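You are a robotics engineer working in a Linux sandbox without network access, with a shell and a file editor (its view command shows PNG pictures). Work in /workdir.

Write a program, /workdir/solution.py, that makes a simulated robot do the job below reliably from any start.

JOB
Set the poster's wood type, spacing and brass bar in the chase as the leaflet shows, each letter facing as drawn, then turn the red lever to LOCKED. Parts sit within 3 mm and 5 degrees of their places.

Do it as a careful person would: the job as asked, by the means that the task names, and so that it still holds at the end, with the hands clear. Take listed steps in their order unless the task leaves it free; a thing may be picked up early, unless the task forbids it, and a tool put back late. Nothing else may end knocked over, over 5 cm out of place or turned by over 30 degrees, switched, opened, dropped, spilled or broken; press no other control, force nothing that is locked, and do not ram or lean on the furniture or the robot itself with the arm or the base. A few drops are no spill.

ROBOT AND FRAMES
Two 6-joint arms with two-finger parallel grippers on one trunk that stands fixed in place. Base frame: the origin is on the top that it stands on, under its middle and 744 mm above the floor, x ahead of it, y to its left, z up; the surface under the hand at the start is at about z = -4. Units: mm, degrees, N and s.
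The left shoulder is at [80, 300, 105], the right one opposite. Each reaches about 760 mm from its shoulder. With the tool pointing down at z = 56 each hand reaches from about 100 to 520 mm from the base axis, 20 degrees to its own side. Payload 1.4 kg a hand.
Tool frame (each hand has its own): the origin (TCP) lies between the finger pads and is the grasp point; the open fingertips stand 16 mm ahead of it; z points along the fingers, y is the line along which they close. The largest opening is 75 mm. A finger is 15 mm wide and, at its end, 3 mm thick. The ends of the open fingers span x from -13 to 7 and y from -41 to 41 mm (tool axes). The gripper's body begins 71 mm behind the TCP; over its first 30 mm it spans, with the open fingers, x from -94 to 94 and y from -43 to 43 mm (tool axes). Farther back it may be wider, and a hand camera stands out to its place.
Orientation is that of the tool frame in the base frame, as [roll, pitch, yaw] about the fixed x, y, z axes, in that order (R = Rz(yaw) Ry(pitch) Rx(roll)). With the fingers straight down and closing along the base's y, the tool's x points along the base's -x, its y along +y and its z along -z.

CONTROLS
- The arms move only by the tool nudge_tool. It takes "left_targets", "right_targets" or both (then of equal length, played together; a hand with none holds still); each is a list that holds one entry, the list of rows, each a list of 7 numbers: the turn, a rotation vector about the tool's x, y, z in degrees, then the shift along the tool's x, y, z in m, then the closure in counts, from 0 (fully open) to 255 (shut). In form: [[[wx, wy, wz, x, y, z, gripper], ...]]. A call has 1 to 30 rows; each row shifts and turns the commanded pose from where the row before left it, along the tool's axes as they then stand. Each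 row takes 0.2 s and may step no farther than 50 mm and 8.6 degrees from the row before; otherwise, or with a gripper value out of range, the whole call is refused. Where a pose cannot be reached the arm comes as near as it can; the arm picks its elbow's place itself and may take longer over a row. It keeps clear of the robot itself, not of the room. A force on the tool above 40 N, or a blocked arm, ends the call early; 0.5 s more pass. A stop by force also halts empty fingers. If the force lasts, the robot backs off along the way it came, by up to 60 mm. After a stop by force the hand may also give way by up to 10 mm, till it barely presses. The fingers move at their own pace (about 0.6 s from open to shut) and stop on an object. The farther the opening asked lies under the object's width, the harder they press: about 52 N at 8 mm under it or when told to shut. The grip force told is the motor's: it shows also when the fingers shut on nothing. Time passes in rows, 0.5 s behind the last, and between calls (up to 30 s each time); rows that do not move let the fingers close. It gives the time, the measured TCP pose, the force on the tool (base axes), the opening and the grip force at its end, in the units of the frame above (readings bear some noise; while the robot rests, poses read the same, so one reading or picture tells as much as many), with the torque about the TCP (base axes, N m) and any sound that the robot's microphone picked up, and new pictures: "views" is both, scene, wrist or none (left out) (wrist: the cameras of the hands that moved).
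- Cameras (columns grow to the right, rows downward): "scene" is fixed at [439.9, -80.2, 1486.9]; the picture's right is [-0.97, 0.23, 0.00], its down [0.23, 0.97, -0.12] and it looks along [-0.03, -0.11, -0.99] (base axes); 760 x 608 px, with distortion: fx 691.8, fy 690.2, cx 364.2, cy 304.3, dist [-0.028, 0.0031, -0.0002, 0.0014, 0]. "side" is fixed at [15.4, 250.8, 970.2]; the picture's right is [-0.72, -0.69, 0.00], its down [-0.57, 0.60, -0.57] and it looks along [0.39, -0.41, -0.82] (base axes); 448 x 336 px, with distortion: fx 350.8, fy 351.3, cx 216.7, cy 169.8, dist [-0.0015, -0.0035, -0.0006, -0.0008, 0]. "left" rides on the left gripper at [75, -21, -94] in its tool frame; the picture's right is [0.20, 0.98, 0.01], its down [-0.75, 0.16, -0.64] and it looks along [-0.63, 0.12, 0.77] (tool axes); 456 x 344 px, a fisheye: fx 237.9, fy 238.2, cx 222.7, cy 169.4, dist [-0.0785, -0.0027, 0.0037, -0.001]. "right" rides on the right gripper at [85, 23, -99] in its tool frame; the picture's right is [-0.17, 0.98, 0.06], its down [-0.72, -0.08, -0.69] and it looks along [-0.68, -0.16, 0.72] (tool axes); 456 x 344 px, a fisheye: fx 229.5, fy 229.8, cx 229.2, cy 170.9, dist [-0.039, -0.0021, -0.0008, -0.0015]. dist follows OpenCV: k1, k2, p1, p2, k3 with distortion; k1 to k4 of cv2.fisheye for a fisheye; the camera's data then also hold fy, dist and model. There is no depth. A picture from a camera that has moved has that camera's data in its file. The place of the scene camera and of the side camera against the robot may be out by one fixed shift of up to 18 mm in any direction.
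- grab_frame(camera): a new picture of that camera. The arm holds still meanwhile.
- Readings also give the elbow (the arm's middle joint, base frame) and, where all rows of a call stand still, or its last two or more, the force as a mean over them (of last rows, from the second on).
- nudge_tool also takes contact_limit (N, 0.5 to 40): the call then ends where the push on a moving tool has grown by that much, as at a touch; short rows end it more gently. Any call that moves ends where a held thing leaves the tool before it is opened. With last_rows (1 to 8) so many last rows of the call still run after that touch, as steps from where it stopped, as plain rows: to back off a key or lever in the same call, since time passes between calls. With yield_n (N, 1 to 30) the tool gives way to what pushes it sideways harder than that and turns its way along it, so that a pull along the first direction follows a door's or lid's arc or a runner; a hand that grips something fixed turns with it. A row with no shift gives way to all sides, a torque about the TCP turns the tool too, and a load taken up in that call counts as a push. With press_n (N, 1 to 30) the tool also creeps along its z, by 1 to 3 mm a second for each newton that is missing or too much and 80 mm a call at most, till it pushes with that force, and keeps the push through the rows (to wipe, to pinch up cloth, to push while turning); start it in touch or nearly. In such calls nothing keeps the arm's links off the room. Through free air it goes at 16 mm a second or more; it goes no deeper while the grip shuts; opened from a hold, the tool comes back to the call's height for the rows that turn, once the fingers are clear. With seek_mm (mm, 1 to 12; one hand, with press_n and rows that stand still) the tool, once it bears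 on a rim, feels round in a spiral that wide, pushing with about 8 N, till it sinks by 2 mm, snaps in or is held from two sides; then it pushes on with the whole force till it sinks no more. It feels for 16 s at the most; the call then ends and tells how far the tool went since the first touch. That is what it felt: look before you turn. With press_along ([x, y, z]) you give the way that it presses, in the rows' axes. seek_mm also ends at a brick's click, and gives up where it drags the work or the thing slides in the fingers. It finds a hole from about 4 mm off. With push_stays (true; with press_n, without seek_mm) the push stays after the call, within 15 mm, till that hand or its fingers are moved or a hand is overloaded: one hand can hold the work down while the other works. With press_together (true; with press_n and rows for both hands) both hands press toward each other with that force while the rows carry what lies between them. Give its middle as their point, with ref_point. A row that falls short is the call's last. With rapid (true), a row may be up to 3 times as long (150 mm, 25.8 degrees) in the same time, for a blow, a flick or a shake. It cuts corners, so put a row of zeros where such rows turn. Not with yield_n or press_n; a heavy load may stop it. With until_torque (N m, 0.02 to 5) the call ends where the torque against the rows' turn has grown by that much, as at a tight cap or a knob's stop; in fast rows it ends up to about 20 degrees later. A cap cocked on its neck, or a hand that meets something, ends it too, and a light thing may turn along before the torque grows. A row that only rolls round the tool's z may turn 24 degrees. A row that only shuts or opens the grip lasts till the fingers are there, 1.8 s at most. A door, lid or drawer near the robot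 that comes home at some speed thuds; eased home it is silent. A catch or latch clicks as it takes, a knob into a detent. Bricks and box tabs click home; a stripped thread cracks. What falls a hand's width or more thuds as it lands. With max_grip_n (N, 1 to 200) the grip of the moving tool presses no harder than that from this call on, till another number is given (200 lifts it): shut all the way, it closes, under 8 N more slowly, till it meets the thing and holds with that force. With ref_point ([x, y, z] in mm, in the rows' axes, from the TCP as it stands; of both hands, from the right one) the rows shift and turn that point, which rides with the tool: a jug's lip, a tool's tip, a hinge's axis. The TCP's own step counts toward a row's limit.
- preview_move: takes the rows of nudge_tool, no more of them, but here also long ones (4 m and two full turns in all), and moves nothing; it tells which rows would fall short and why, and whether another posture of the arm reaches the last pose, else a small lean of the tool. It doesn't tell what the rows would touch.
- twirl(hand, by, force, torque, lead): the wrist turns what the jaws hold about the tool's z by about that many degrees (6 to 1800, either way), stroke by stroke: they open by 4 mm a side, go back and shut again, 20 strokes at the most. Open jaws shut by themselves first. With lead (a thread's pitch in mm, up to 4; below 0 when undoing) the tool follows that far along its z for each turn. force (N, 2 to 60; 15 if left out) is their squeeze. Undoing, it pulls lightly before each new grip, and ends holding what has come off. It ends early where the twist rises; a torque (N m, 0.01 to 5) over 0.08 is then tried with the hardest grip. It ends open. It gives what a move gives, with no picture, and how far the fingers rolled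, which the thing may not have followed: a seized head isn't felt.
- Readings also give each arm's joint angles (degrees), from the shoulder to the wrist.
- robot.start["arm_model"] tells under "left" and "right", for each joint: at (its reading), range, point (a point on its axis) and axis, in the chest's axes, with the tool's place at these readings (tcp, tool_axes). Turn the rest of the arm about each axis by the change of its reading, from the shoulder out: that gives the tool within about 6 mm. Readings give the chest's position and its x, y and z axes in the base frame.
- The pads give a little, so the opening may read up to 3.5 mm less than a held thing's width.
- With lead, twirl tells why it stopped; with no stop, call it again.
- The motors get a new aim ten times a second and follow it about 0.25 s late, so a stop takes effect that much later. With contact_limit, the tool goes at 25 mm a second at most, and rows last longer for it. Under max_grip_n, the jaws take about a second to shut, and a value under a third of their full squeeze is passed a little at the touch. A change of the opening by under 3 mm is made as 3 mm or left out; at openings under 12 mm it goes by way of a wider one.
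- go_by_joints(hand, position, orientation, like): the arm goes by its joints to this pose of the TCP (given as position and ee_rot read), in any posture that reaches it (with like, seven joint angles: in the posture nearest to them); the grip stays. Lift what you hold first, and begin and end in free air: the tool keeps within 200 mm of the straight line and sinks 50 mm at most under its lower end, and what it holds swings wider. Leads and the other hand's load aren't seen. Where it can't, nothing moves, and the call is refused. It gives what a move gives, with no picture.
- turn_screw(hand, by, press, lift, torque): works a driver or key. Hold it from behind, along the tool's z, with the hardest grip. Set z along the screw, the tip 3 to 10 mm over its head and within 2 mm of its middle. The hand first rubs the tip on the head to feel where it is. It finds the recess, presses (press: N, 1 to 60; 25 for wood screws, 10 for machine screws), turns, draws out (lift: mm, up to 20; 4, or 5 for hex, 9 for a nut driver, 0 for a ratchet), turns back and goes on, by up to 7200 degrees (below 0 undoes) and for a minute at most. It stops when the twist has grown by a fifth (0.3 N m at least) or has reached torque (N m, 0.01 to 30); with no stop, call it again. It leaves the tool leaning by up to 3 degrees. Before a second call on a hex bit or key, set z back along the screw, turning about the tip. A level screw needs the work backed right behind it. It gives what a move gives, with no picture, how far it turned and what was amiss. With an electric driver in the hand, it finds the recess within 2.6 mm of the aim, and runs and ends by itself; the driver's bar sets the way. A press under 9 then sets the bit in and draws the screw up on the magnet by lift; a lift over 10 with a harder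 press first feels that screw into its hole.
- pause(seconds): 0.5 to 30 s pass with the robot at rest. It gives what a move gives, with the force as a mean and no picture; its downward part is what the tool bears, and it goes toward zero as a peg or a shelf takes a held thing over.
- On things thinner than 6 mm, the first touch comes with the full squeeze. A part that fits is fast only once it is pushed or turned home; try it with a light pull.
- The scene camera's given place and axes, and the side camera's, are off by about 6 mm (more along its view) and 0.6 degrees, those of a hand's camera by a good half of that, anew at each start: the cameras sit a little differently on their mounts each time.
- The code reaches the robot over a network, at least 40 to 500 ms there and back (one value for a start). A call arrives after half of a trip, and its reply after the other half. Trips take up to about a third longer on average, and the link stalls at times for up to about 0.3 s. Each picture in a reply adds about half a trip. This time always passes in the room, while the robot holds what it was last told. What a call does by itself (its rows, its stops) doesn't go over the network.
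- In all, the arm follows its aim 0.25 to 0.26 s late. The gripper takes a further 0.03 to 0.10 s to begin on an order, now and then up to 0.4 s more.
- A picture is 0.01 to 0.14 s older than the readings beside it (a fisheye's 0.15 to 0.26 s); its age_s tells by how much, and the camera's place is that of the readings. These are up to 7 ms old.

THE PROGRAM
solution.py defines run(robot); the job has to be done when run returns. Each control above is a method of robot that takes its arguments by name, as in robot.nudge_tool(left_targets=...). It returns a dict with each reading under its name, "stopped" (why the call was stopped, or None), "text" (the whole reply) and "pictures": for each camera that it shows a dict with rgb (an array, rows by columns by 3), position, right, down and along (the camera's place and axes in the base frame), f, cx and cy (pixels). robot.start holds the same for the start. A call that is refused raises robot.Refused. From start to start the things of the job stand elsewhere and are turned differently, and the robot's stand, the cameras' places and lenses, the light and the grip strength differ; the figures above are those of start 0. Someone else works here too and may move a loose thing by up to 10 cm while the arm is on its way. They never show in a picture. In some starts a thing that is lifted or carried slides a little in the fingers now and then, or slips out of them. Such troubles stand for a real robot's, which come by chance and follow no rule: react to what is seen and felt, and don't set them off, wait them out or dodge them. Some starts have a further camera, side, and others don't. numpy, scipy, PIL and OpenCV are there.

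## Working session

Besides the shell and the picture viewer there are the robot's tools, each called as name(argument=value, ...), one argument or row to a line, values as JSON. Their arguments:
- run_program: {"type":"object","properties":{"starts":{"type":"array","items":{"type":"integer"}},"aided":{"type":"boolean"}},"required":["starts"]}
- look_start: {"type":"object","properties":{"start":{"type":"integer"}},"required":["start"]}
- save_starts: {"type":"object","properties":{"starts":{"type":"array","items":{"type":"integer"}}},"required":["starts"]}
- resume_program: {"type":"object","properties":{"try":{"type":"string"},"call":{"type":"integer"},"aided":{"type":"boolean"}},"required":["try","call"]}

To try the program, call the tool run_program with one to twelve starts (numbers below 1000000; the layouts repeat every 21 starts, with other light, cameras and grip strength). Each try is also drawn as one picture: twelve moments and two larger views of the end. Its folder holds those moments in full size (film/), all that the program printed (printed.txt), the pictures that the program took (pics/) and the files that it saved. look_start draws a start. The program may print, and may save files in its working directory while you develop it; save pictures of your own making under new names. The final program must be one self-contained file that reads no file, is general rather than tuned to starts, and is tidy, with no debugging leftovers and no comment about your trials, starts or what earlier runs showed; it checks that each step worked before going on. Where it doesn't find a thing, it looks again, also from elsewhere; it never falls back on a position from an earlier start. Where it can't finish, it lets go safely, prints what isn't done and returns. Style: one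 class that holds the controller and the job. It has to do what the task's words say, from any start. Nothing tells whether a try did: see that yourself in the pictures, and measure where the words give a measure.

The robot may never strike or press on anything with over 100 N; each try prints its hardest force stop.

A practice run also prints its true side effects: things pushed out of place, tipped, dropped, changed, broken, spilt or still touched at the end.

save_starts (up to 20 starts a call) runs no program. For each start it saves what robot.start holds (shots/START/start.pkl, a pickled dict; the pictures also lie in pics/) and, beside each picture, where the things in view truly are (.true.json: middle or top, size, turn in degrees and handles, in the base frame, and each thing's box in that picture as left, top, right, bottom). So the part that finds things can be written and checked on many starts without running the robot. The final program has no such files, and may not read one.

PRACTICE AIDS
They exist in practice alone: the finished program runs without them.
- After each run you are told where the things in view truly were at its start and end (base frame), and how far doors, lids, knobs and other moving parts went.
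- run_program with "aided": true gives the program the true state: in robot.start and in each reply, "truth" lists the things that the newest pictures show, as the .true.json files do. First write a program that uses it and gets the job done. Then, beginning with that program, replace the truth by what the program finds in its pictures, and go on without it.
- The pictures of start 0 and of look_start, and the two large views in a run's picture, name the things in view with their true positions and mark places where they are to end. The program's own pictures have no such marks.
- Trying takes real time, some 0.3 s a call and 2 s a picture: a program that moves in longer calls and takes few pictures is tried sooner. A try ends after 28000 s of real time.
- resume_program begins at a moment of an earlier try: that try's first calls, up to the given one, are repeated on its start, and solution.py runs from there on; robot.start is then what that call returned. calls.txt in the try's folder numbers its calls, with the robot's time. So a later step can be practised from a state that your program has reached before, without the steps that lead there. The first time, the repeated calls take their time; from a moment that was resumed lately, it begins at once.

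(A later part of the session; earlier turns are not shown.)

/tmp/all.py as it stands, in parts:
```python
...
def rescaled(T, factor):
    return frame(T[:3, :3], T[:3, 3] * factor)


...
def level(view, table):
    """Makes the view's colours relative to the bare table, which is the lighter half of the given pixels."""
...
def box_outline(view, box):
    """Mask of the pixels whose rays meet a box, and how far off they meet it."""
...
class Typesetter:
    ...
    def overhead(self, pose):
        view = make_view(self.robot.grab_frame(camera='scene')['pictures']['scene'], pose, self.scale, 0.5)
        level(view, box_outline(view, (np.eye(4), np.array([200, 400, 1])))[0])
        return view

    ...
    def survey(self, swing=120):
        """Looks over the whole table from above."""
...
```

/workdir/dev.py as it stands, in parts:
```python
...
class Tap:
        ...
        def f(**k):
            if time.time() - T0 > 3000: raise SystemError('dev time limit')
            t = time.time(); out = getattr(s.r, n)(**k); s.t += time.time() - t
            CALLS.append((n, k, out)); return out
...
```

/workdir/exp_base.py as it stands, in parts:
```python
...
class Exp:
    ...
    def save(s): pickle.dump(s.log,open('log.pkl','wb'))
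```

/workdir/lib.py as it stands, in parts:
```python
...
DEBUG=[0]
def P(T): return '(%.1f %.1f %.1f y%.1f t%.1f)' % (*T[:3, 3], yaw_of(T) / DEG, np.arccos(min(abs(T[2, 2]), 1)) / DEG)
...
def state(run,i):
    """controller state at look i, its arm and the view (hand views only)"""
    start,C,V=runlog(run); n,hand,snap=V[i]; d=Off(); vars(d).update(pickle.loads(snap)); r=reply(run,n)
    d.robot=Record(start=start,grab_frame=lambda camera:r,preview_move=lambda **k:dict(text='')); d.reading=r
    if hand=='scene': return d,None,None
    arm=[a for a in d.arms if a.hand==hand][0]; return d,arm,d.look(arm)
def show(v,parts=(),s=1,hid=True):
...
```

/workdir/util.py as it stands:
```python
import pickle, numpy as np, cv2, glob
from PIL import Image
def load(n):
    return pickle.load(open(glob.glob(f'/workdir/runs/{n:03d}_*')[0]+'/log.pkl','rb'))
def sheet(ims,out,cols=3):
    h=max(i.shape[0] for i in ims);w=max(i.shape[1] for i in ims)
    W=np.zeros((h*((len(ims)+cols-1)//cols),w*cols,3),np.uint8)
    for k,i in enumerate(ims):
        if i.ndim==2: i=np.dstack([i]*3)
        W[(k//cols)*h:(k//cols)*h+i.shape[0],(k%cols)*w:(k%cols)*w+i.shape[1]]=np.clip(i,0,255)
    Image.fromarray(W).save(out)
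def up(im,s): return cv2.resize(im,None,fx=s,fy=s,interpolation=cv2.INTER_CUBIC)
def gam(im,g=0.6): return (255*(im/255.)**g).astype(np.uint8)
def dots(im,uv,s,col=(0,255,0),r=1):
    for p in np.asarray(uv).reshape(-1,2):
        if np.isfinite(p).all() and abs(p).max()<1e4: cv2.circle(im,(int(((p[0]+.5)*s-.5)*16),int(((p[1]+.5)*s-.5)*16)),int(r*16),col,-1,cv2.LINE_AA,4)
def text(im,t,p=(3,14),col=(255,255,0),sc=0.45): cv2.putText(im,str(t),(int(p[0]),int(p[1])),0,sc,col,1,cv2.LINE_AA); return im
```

View /workdir/v/a.png

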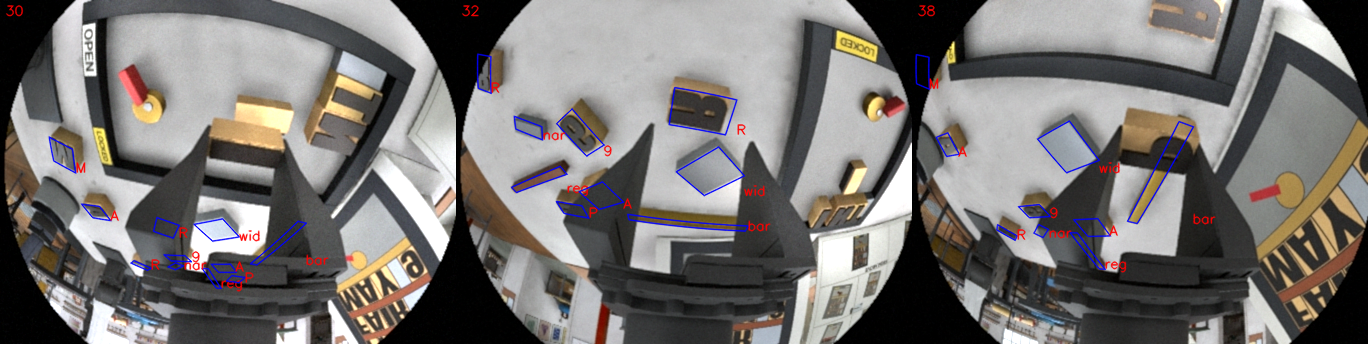

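```bash
cd /workdir && export OMP_NUM_THREADS=1; grep -E "scene|PLAN|take_in" runs/024_start113/log.txt | sed -E 's/gone .* new/new/; s/\([^)]*\)//g' | cut -c1-130 | grep -v "take_in [0-9]* gone new$"; cat > t_p.py <<'EOF'
from lib import *
import time,cProfile,pstats
d,_,_=state('024_start113',65); t=time.time(); pr=cProfile.Profile(); pr.enable(); d.survey(90); pr.disable(); print(time.time()-t)
pstats.Stats(pr).sort_stats('tottime').print_stats(5)
for seed,peak,fits,kinds in DEBUG[1:]: print(seed,'%.1f'%peak,[(f.kind,P(f.pose),'g%.0f m%.2f h%.2f s%.2f'%(f.gain,f.misfit,f.hue_misfit,f.shown)) for f in fits[:1]])
EOF
timeout 500 python3 t_p.py | cut -c1-150 | grep -v "^$"
```

```text
3   look 0 scene
54   look 15 scene
54   take_in 17 gone new bar reglet T F Y reglet A A M 9 A I P A A I narrow
56 PLAN narrow  , False) 14.3s t 150.8
118 PLAN T  , '') 17.0s t 199.2
136 PLAN T  , False) 0.4s t 234.2
161   look 24 scene
161   take_in 15 new bar reglet F Y reglet A A M 9 A P I A A I
166   look 25 scene
166   take_in 15 new bar reglet F Y reglet A A M 9 A I P A A F
171   look 26 scene
171   take_in 15 new bar reglet F Y reglet A A M 9 A I P A A 9
191 PLAN N  , False) 8.0s t 409.8
210 PLAN I  , False) 0.4s t 442.4
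234 PLAN R  , False) 0.4s t 488.8
257 PLAN P  , False) 0.4s t 536.3
315 PLAN reglet  , False) 0.1s t 616.4
364 PLAN F  , False) 0.4s t 693.7
383 PLAN A  , False) 0.5s t 720.3
416   look 52 scene
416   take_in 8 new bar Y reglet A M 9 A F
421   look 53 scene
421   take_in 9 new bar Y reglet A M 9 A I I
423 PLAN I  , False) 13.0s t 846.3
449   look 57 scene
449   take_in 7 new bar Y reglet A M 9 A
454   look 58 scene
454   take_in 7 new bar Y reglet A M 9 A
459   look 59 scene
459   take_in 7 new bar Y reglet A M 9 A
470 PLAN R  , False) 0.1s t 1012.6
495   look 65 scene
495   take_in 6 new bar Y reglet M 9
141.975328207016
         4779869 function calls (4779687 primitive calls) in 141.975 seconds
   Ordered by: internal time
   List reduced from 331 to 5 due to restriction <5>
   ncalls  tottime  percall  cumtime  percall filename:lineno(function)
    40200  122.704    0.003  122.704    0.003 {matchTemplate}
   162842    3.867    0.000    3.867    0.000 {method 'reduce' of 'numpy.ufunc' objects}
   149270    2.512    0.000    2.512    0.000 {compare}
    69600    2.101    0.000    8.674    0.000 /tmp/all.py:670(patterns)
    74240    1.653    0.000    1.653    0.000 {GaussianBlur}
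(238, 362) 5.8 [('bar', '(82.3 -338.0 2.0 y124.8 t1.7)', 'g227 m0.05 h0.04 s1.00')]
(279, 319) 4.0 [('Y', '(-43.1 -222.6 5.8 y-15.1 t0.5)', 'g62 m0.09 h0.09 s1.00')]
(167, 289) 3.8 [('reglet', '(-91.5 -480.9 2.0 y6.5 t0.3)', 'g179 m0.02 h0.02 s1.00')]
(246, 293) 3.3 [('M', '(-105.9 -323.9 5.8 y155.5 t0.4)', 'g81 m0.05 h0.11 s1.00')]
(403, 461) 3.2 [('9', '(187.3 85.5 5.8 y54.3 t1.1)', 'g42 m0.13 h0.18 s1.00')]
(530, 419) 1.7 [('I', '(32.1 329.0 5.7 y29.4 t0.2)', 'g1 m0.32 h0.35 s1.00')]
(565, 386) 1.7 [('I', '(-48.9 379.8 5.7 y15.0 t0.1)', 'g-4 m0.49 h0.31 s1.00')]
(566, 399) 1.6 [('I', '(-48.7 379.7 5.7 y15.5 t0.1)', 'g-5 m0.50 h0.31 s1.00')]
(405, 478) 1.6 [('reglet', '(296.9 130.6 1.8 y14.0 t0.2)', 'g-13 m1.12 h1.46 s0.20')]
(425, 386) 1.5 []
(393, 460) 1.5 [('reglet', '(270.8 123.7 1.8 y6.7 t0.2)', 'g-44 m2.13 h2.70 s0.36')]
(523, 425) 1.5 [('I', '(32.3 328.9 5.7 y30.6 t0.2)', 'g1 m0.31 h0.31 s1.00')]
(556, 387) 1.5 [('I', '(-48.7 379.7 5.7 y13.9 t0.1)', 'g-5 m0.51 h0.31 s1.00')]
(420, 409) 1.5 []
(211, 380) 1.5 []
(427, 377) 1.5 []
(406, 487) 1.5 []
(438, 329) 1.5 []
(274, 334) 1.5 [('reglet', '(77.7 -336.7 1.9 y124.7 t0.2)', 'g-0 m0.35 h0.32 s0.09')]
(433, 350) 1.5 [('reglet', '(32.1 -5.7 1.8 y55.9 t0.0)', 'g-13 m1.50 h1.76 s0.14')]
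(240, 441) 1.5 []
(525, 437) 1.4 [('I', '(33.7 326.4 5.7 y34.1 t0.2)', 'g-2 m0.37 h0.40 s1.00')]
(229, 373) 1.4 []
(418, 418) 1.4 []
(539, 418) 1.4 [('I', '(30.7 332.0 5.7 y29.0 t0.1)', 'g1 m0.31 h0.33 s1.00')]
(201, 384) 1.4 []
(267, 435) 1.4 []
(292, 335) 1.4 []
(280, 438) 1.4 []
(231, 443) 1.4 []
(423, 395) 1.4 []
(281, 338) 1.4 []
(494, 289) 1.4 []
(225, 450) 1.4 []
(435, 342) 1.4 []
(325, 392) 1.4 []
(191, 388) 1.4 []
(555, 394) 1.4 [('I', '(-48.5 379.8 5.7 y14.6 t0.2)', 'g-5 m0.51 h0.33 s1.00')]
(431, 359) 1.3 []
(327, 384) 1.3 []
(527, 432) 2.1 [('wide', '(50.0 346.8 1.8 y118.6 t0.3)', 'g79 m0.07 h0.60 s1.00')]
(540, 421) 1.7 [('wide', '(50.0 346.8 1.8 y118.2 t0.4)', 'g79 m0.06 h0.60 s1.00')]
(562, 395) 1.6 [('narrow', '(-39.2 392.2 1.8 y7.5 t0.0)', 'g35 m0.20 h0.60 s1.00')]
(542, 440) 1.4 [('wide', '(49.8 346.6 1.7 y118.3 t0.4)', 'g79 m0.06 h0.60 s1.00')]
(411, 300) 1.3 []
(527, 444) 1.2 [('wide', '(50.1 346.6 1.8 y118.4 t0.3)', 'g80 m0.06 h0.60 s1.00')]
(526, 420) 1.2 [('wide', '(49.9 346.6 1.8 y118.7 t0.1)', 'g80 m0.06 h0.60 s1.00')]
(435, 261) 1.1 []
(406, 204) 1.1 []
(437, 248) 1.1 []
(445, 233) 1.1 []
(103, 307) 1.1 []
(553, 430) 1.1 [('wide', '(49.9 346.5 1.8 y117.9 t0.2)', 'g79 m0.06 h0.60 s1.00')]
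(572, 386) 1.0 [('narrow', '(-39.1 392.1 1.8 y7.4 t0.0)', 'g35 m0.20 h0.60 s1.00')]
(469, 289) 1.0 []
(400, 353) 1.8 []
(411, 360) 1.8 []
(412, 345) 1.8 []
(392, 356) 1.8 [('I', '(-60.9 -0.8 10.9 y20.6 t0.0)', 'g-2 m0.59 h0.44 s0.17')]
(412, 353) 1.8 []
(404, 346) 1.8 []
(414, 338) 1.7 []
(387, 362) 1.7 []
(399, 360) 1.7 [('I', '(-57.2 4.3 10.9 y164.5 t0.2)', 'g-4 m0.63 h0.36 s0.37')]
(407, 379) 1.7 []
(393, 349) 1.7 [('F', '(-68.6 0.4 10.9 y-168.1 t0.1)', 'g-2 m0.66 h0.57 s0.10')]
(385, 354) 1.7 []
(409, 367) 1.6 []
(380, 360) 1.6 []
(403, 397) 1.6 []
(405, 388) 1.6 []
(379, 367) 1.6 []
(392, 370) 1.6 []
(394, 387) 1.6 []
(372, 363) 1.5 []
(408, 332) 1.5 []
(362, 365) 1.5 []
(416, 331) 1.5 []
(366, 358) 1.5 []
(378, 352) 1.5 []
(393, 395) 1.5 []
(355, 361) 1.5 []
(359, 354) 1.5 []
(401, 368) 1.4 []
(371, 351) 1.4 [('I', '(-61.1 -1.3 10.9 y19.8 t0.0)', 'g-2 m0.58 h0.43 s0.17')]
(396, 380) 1.4 []
(393, 330) 1.4 [('Y', '(-68.9 1.9 10.9 y36.8 t0.0)', 'g-3 m0.60 h0.45 s0.18')]
(376, 344) 1.4 [('F', '(-68.7 0.5 10.9 y-168.3 t0.1)', 'g-2 m0.66 h0.57 s0.10')]
(364, 348) 1.4 []
(402, 327) 1.4 []
(357, 346) 1.3 []
(369, 342) 1.3 []
(362, 340) 1.3 []
(374, 335) 1.2 [('F', '(-68.6 0.0 10.9 y-167.7 t0.1)', 'g-2 m0.66 h0.56 s0.11')]
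(383, 327) 1.2 []
```

```bash
cd /workdir && export OMP_NUM_THREADS=1; cat > t_p.py <<'EOF'
from lib import *
from PIL import Image
d,_,_=state('024_start113',65); v=d.overhead(rescaled(d.scene,d.scale))
m=box_outline(v,(np.eye(4),np.array([200,400,1])))[0]; c=v.rgb[m]; print(np.percentile(c,(10,30,50,70,90),axis=0))
Image.fromarray(np.hstack([v.rgb.astype(np.uint8),show(v)])).save('v/a.png')
EOF
python3 t_p.py
```

```text
[[206. 172. 134.]
 [254. 235. 215.]
 [255. 251. 230.]
 [255. 255. 240.]
 [255. 255. 248.]]
```

View /workdir/v/a.png

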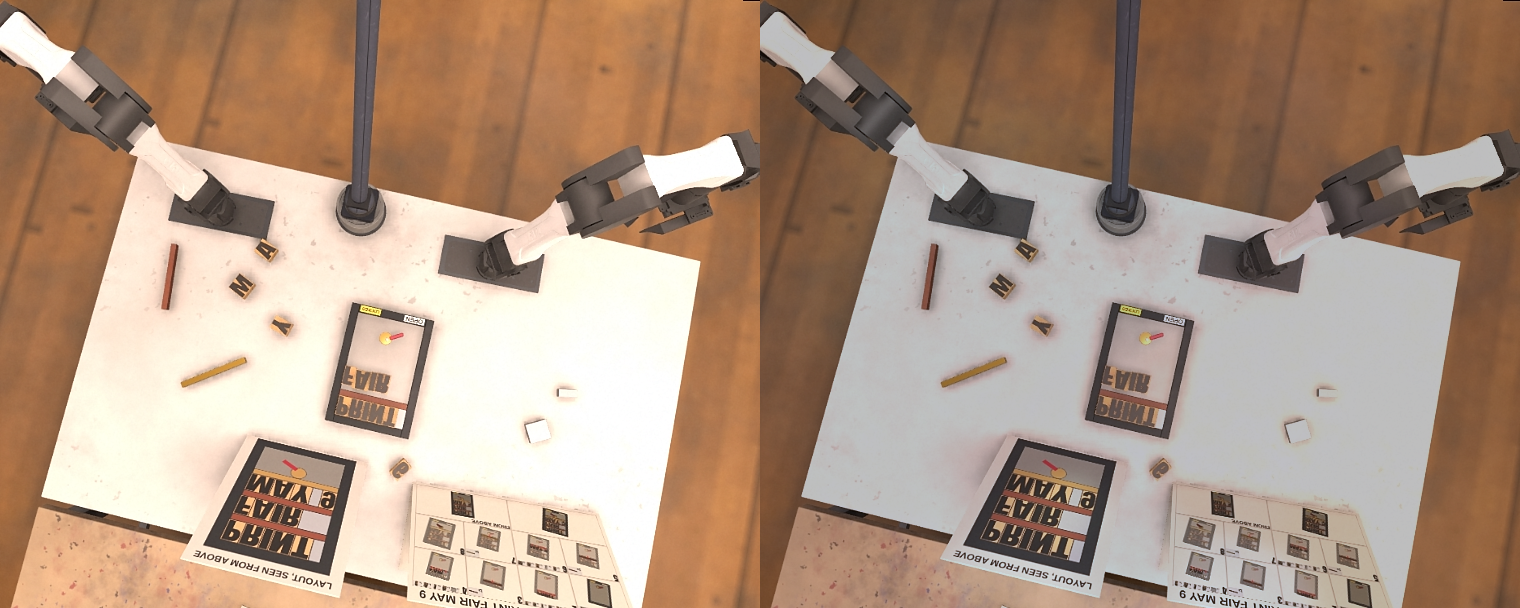

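```bash
cd /workdir && export OMP_NUM_THREADS=1
for f in $(grep -l "left the tool" runs/*/log.txt); do r=$(echo $f | cut -d/ -f2); awk -v r=$r '/PLAN/{p=$3" "$4" "$5} / mv /&&/left the tool/{s=$0; sub(/\).*stopped in/,")",s); sub(/\(.....? hand.*/,"",s); gsub(/ +/," ",s); print r,p,"|",s}' $f; done | cut -c1-150; ls runs | wc -l
```

```text
013_start4 F (-203.2 52.2 | 330 mv r 15 (-199.4 52.5 69.4 y0.5 t26.9) row 1 
019_start26 F (-2.2 -175.8 | 496 mv r 6 (1.0 -172.2 68.5 y0.3 t0.3) row 6 
019_start26 wide (-76.7 225.5 | 646 mv l 7 (-77.0 226.7 64.2 y-10.4 t0.7) row 7 
019_start4 wide (-198.0 -328.6 | 535 mv r 31 (-166.1 -301.5 73.0 y19.2 t2.0) row 4 
020_start24 bar (-81.8 -484.3 | 699 mv r 6 (-84.2 -471.6 74.5 y-74.7 t11.6) row 6 
020_start27 wide (-125.1 398.7 | 469 mv l 6 (-127.3 395.8 63.4 y72.9 t20.0) row 6 
022_start15 wide (77.5 222.5 | 1002 mv l 38 (62.2 187.5 73.8 y57.8 t2.1) row 6 
023_start111 R (-21.1 -226.0 | 475 mv r 6 (-20.3 -226.9 68.9 y-27.8 t0.1) row 6 
024_start119 reglet (-133.5 -218.6 | 1023 mv r 6 (-118.6 -179.1 61.9 y69.2 t27.7) row 6 
024_start119 A (-67.7 -415.9 | 1229 mv r 40 (3.8 -297.0 82.2 y-36.6 t3.3) row 14 
024_start121 I (-70.4 278.6 | 204 mv l 22 (12.1 8.0 69.0 y-89.3 t0.6) row 22 
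103
```

save_starts(
  starts=[200,201,202,203,204,205,206,207,208,209,210,211,212,213,214,215,216,217,218,219],
)

```text
shots/200: start.pkl, pics/000_scene.true.json, pics/000_right.true.json, pics/000_left.true.json, pics/000_side.true.json
shots/201: start.pkl, pics/000_scene.true.json, pics/000_right.true.json, pics/000_left.true.json, pics/000_side.true.json
shots/202: start.pkl, pics/000_scene.true.json, pics/000_right.true.json, pics/000_left.true.json, pics/000_side.true.json
shots/203: start.pkl, pics/000_scene.true.json, pics/000_right.true.json, pics/000_left.true.json, pics/000_side.true.json
shots/204: start.pkl, pics/000_scene.true.json, pics/000_right.true.json, pics/000_left.true.json, pics/000_side.true.json
shots/205: start.pkl, pics/000_scene.true.json, pics/000_right.true.json, pics/000_left.true.json, pics/000_side.true.json
shots/206: start.pkl, pics/000_scene.true.json, pics/000_right.true.json, pics/000_left.true.json, pics/000_side.true.json
shots/207: start.pkl, pics/000_scene.true.json, pics/000_right.true.json, pics/000_left.true.json, pics/000_side.true.json
shots/208: start.pkl, pics/000_scene.true.json, pics/000_right.true.json, pics/000_left.true.json, pics/000_side.true.json
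shots/209: start.pkl, pics/000_scene.true.json, pics/000_right.true.json, pics/000_left.true.json, pics/000_side.true.json
shots/210: start.pkl, pics/000_scene.true.json, pics/000_right.true.json, pics/000_left.true.json, pics/000_side.true.json
shots/211: start.pkl, pics/000_scene.true.json, pics/000_right.true.json, pics/000_left.true.json, pics/000_side.true.json
shots/212: start.pkl, pics/000_scene.true.json, pics/000_right.true.json, pics/000_left.true.json, pics/000_side.true.json
shots/213: start.pkl, pics/000_scene.true.json, pics/000_right.true.json, pics/000_left.true.json, pics/000_side.true.json
shots/214: start.pkl, pics/000_scene.true.json, pics/000_right.true.json, pics/000_left.true.json, pics/000_side.true.json
shots/215: start.pkl, pics/000_scene.true.json, pics/000_right.true.json, pics/000_left.true.json, pics/000_side.true.json
shots/216: start.pkl, pics/000_scene.true.json, pics/000_right.true.json, pics/000_left.true.json, pics/000_side.true.json
shots/217: start.pkl, pics/000_scene.true.json, pics/000_right.true.json, pics/000_left.true.json, pics/000_side.true.json
shots/218: start.pkl, pics/000_scene.true.json, pics/000_right.true.json, pics/000_left.true.json, pics/000_side.true.json
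shots/219: start.pkl, pics/000_scene.true.json, pics/000_right.true.json, pics/000_left.true.json, pics/000_side.true.json
```

save_starts(
  starts=[220,221,222,223,224,225,226,227,228,229,230,231,232,233,234,235,236,237,238,239],
)

```text
shots/220: start.pkl, pics/000_scene.true.json, pics/000_right.true.json, pics/000_left.true.json, pics/000_side.true.json
shots/221: start.pkl, pics/000_scene.true.json, pics/000_right.true.json, pics/000_left.true.json, pics/000_side.true.json
shots/222: start.pkl, pics/000_scene.true.json, pics/000_right.true.json, pics/000_left.true.json, pics/000_side.true.json
shots/223: start.pkl, pics/000_scene.true.json, pics/000_right.true.json, pics/000_left.true.json, pics/000_side.true.json
shots/224: start.pkl, pics/000_scene.true.json, pics/000_right.true.json, pics/000_left.true.json, pics/000_side.true.json
shots/225: start.pkl, pics/000_scene.true.json, pics/000_right.true.json, pics/000_left.true.json, pics/000_side.true.json
shots/226: start.pkl, pics/000_scene.true.json, pics/000_right.true.json, pics/000_left.true.json, pics/000_side.true.json
shots/227: start.pkl, pics/000_scene.true.json, pics/000_right.true.json, pics/000_left.true.json, pics/000_side.true.json
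shots/228: start.pkl, pics/000_scene.true.json, pics/000_right.true.json, pics/000_left.true.json, pics/000_side.true.json
shots/229: start.pkl, pics/000_scene.true.json, pics/000_right.true.json, pics/000_left.true.json, pics/000_side.true.json
shots/230: start.pkl, pics/000_scene.true.json, pics/000_right.true.json, pics/000_left.true.json, pics/000_side.true.json
shots/231: start.pkl, pics/000_scene.true.json, pics/000_right.true.json, pics/000_left.true.json, pics/000_side.true.json
shots/232: start.pkl, pics/000_scene.true.json, pics/000_right.true.json, pics/000_left.true.json, pics/000_side.true.json
shots/233: start.pkl, pics/000_scene.true.json, pics/000_right.true.json, pics/000_left.true.json, pics/000_side.true.json
shots/234: start.pkl, pics/000_scene.true.json, pics/000_right.true.json, pics/000_left.true.json, pics/000_side.true.json
shots/235: start.pkl, pics/000_scene.true.json, pics/000_right.true.json, pics/000_left.true.json, pics/000_side.true.json
shots/236: start.pkl, pics/000_scene.true.json, pics/000_right.true.json, pics/000_left.true.json, pics/000_side.true.json
shots/237: start.pkl, pics/000_scene.true.json, pics/000_right.true.json, pics/000_left.true.json, pics/000_side.true.json
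shots/238: start.pkl, pics/000_scene.true.json, pics/000_right.true.json, pics/000_left.true.json, pics/000_side.true.json
shots/239: start.pkl, pics/000_scene.true.json, pics/000_right.true.json, pics/000_left.true.json, pics/000_side.true.json
```

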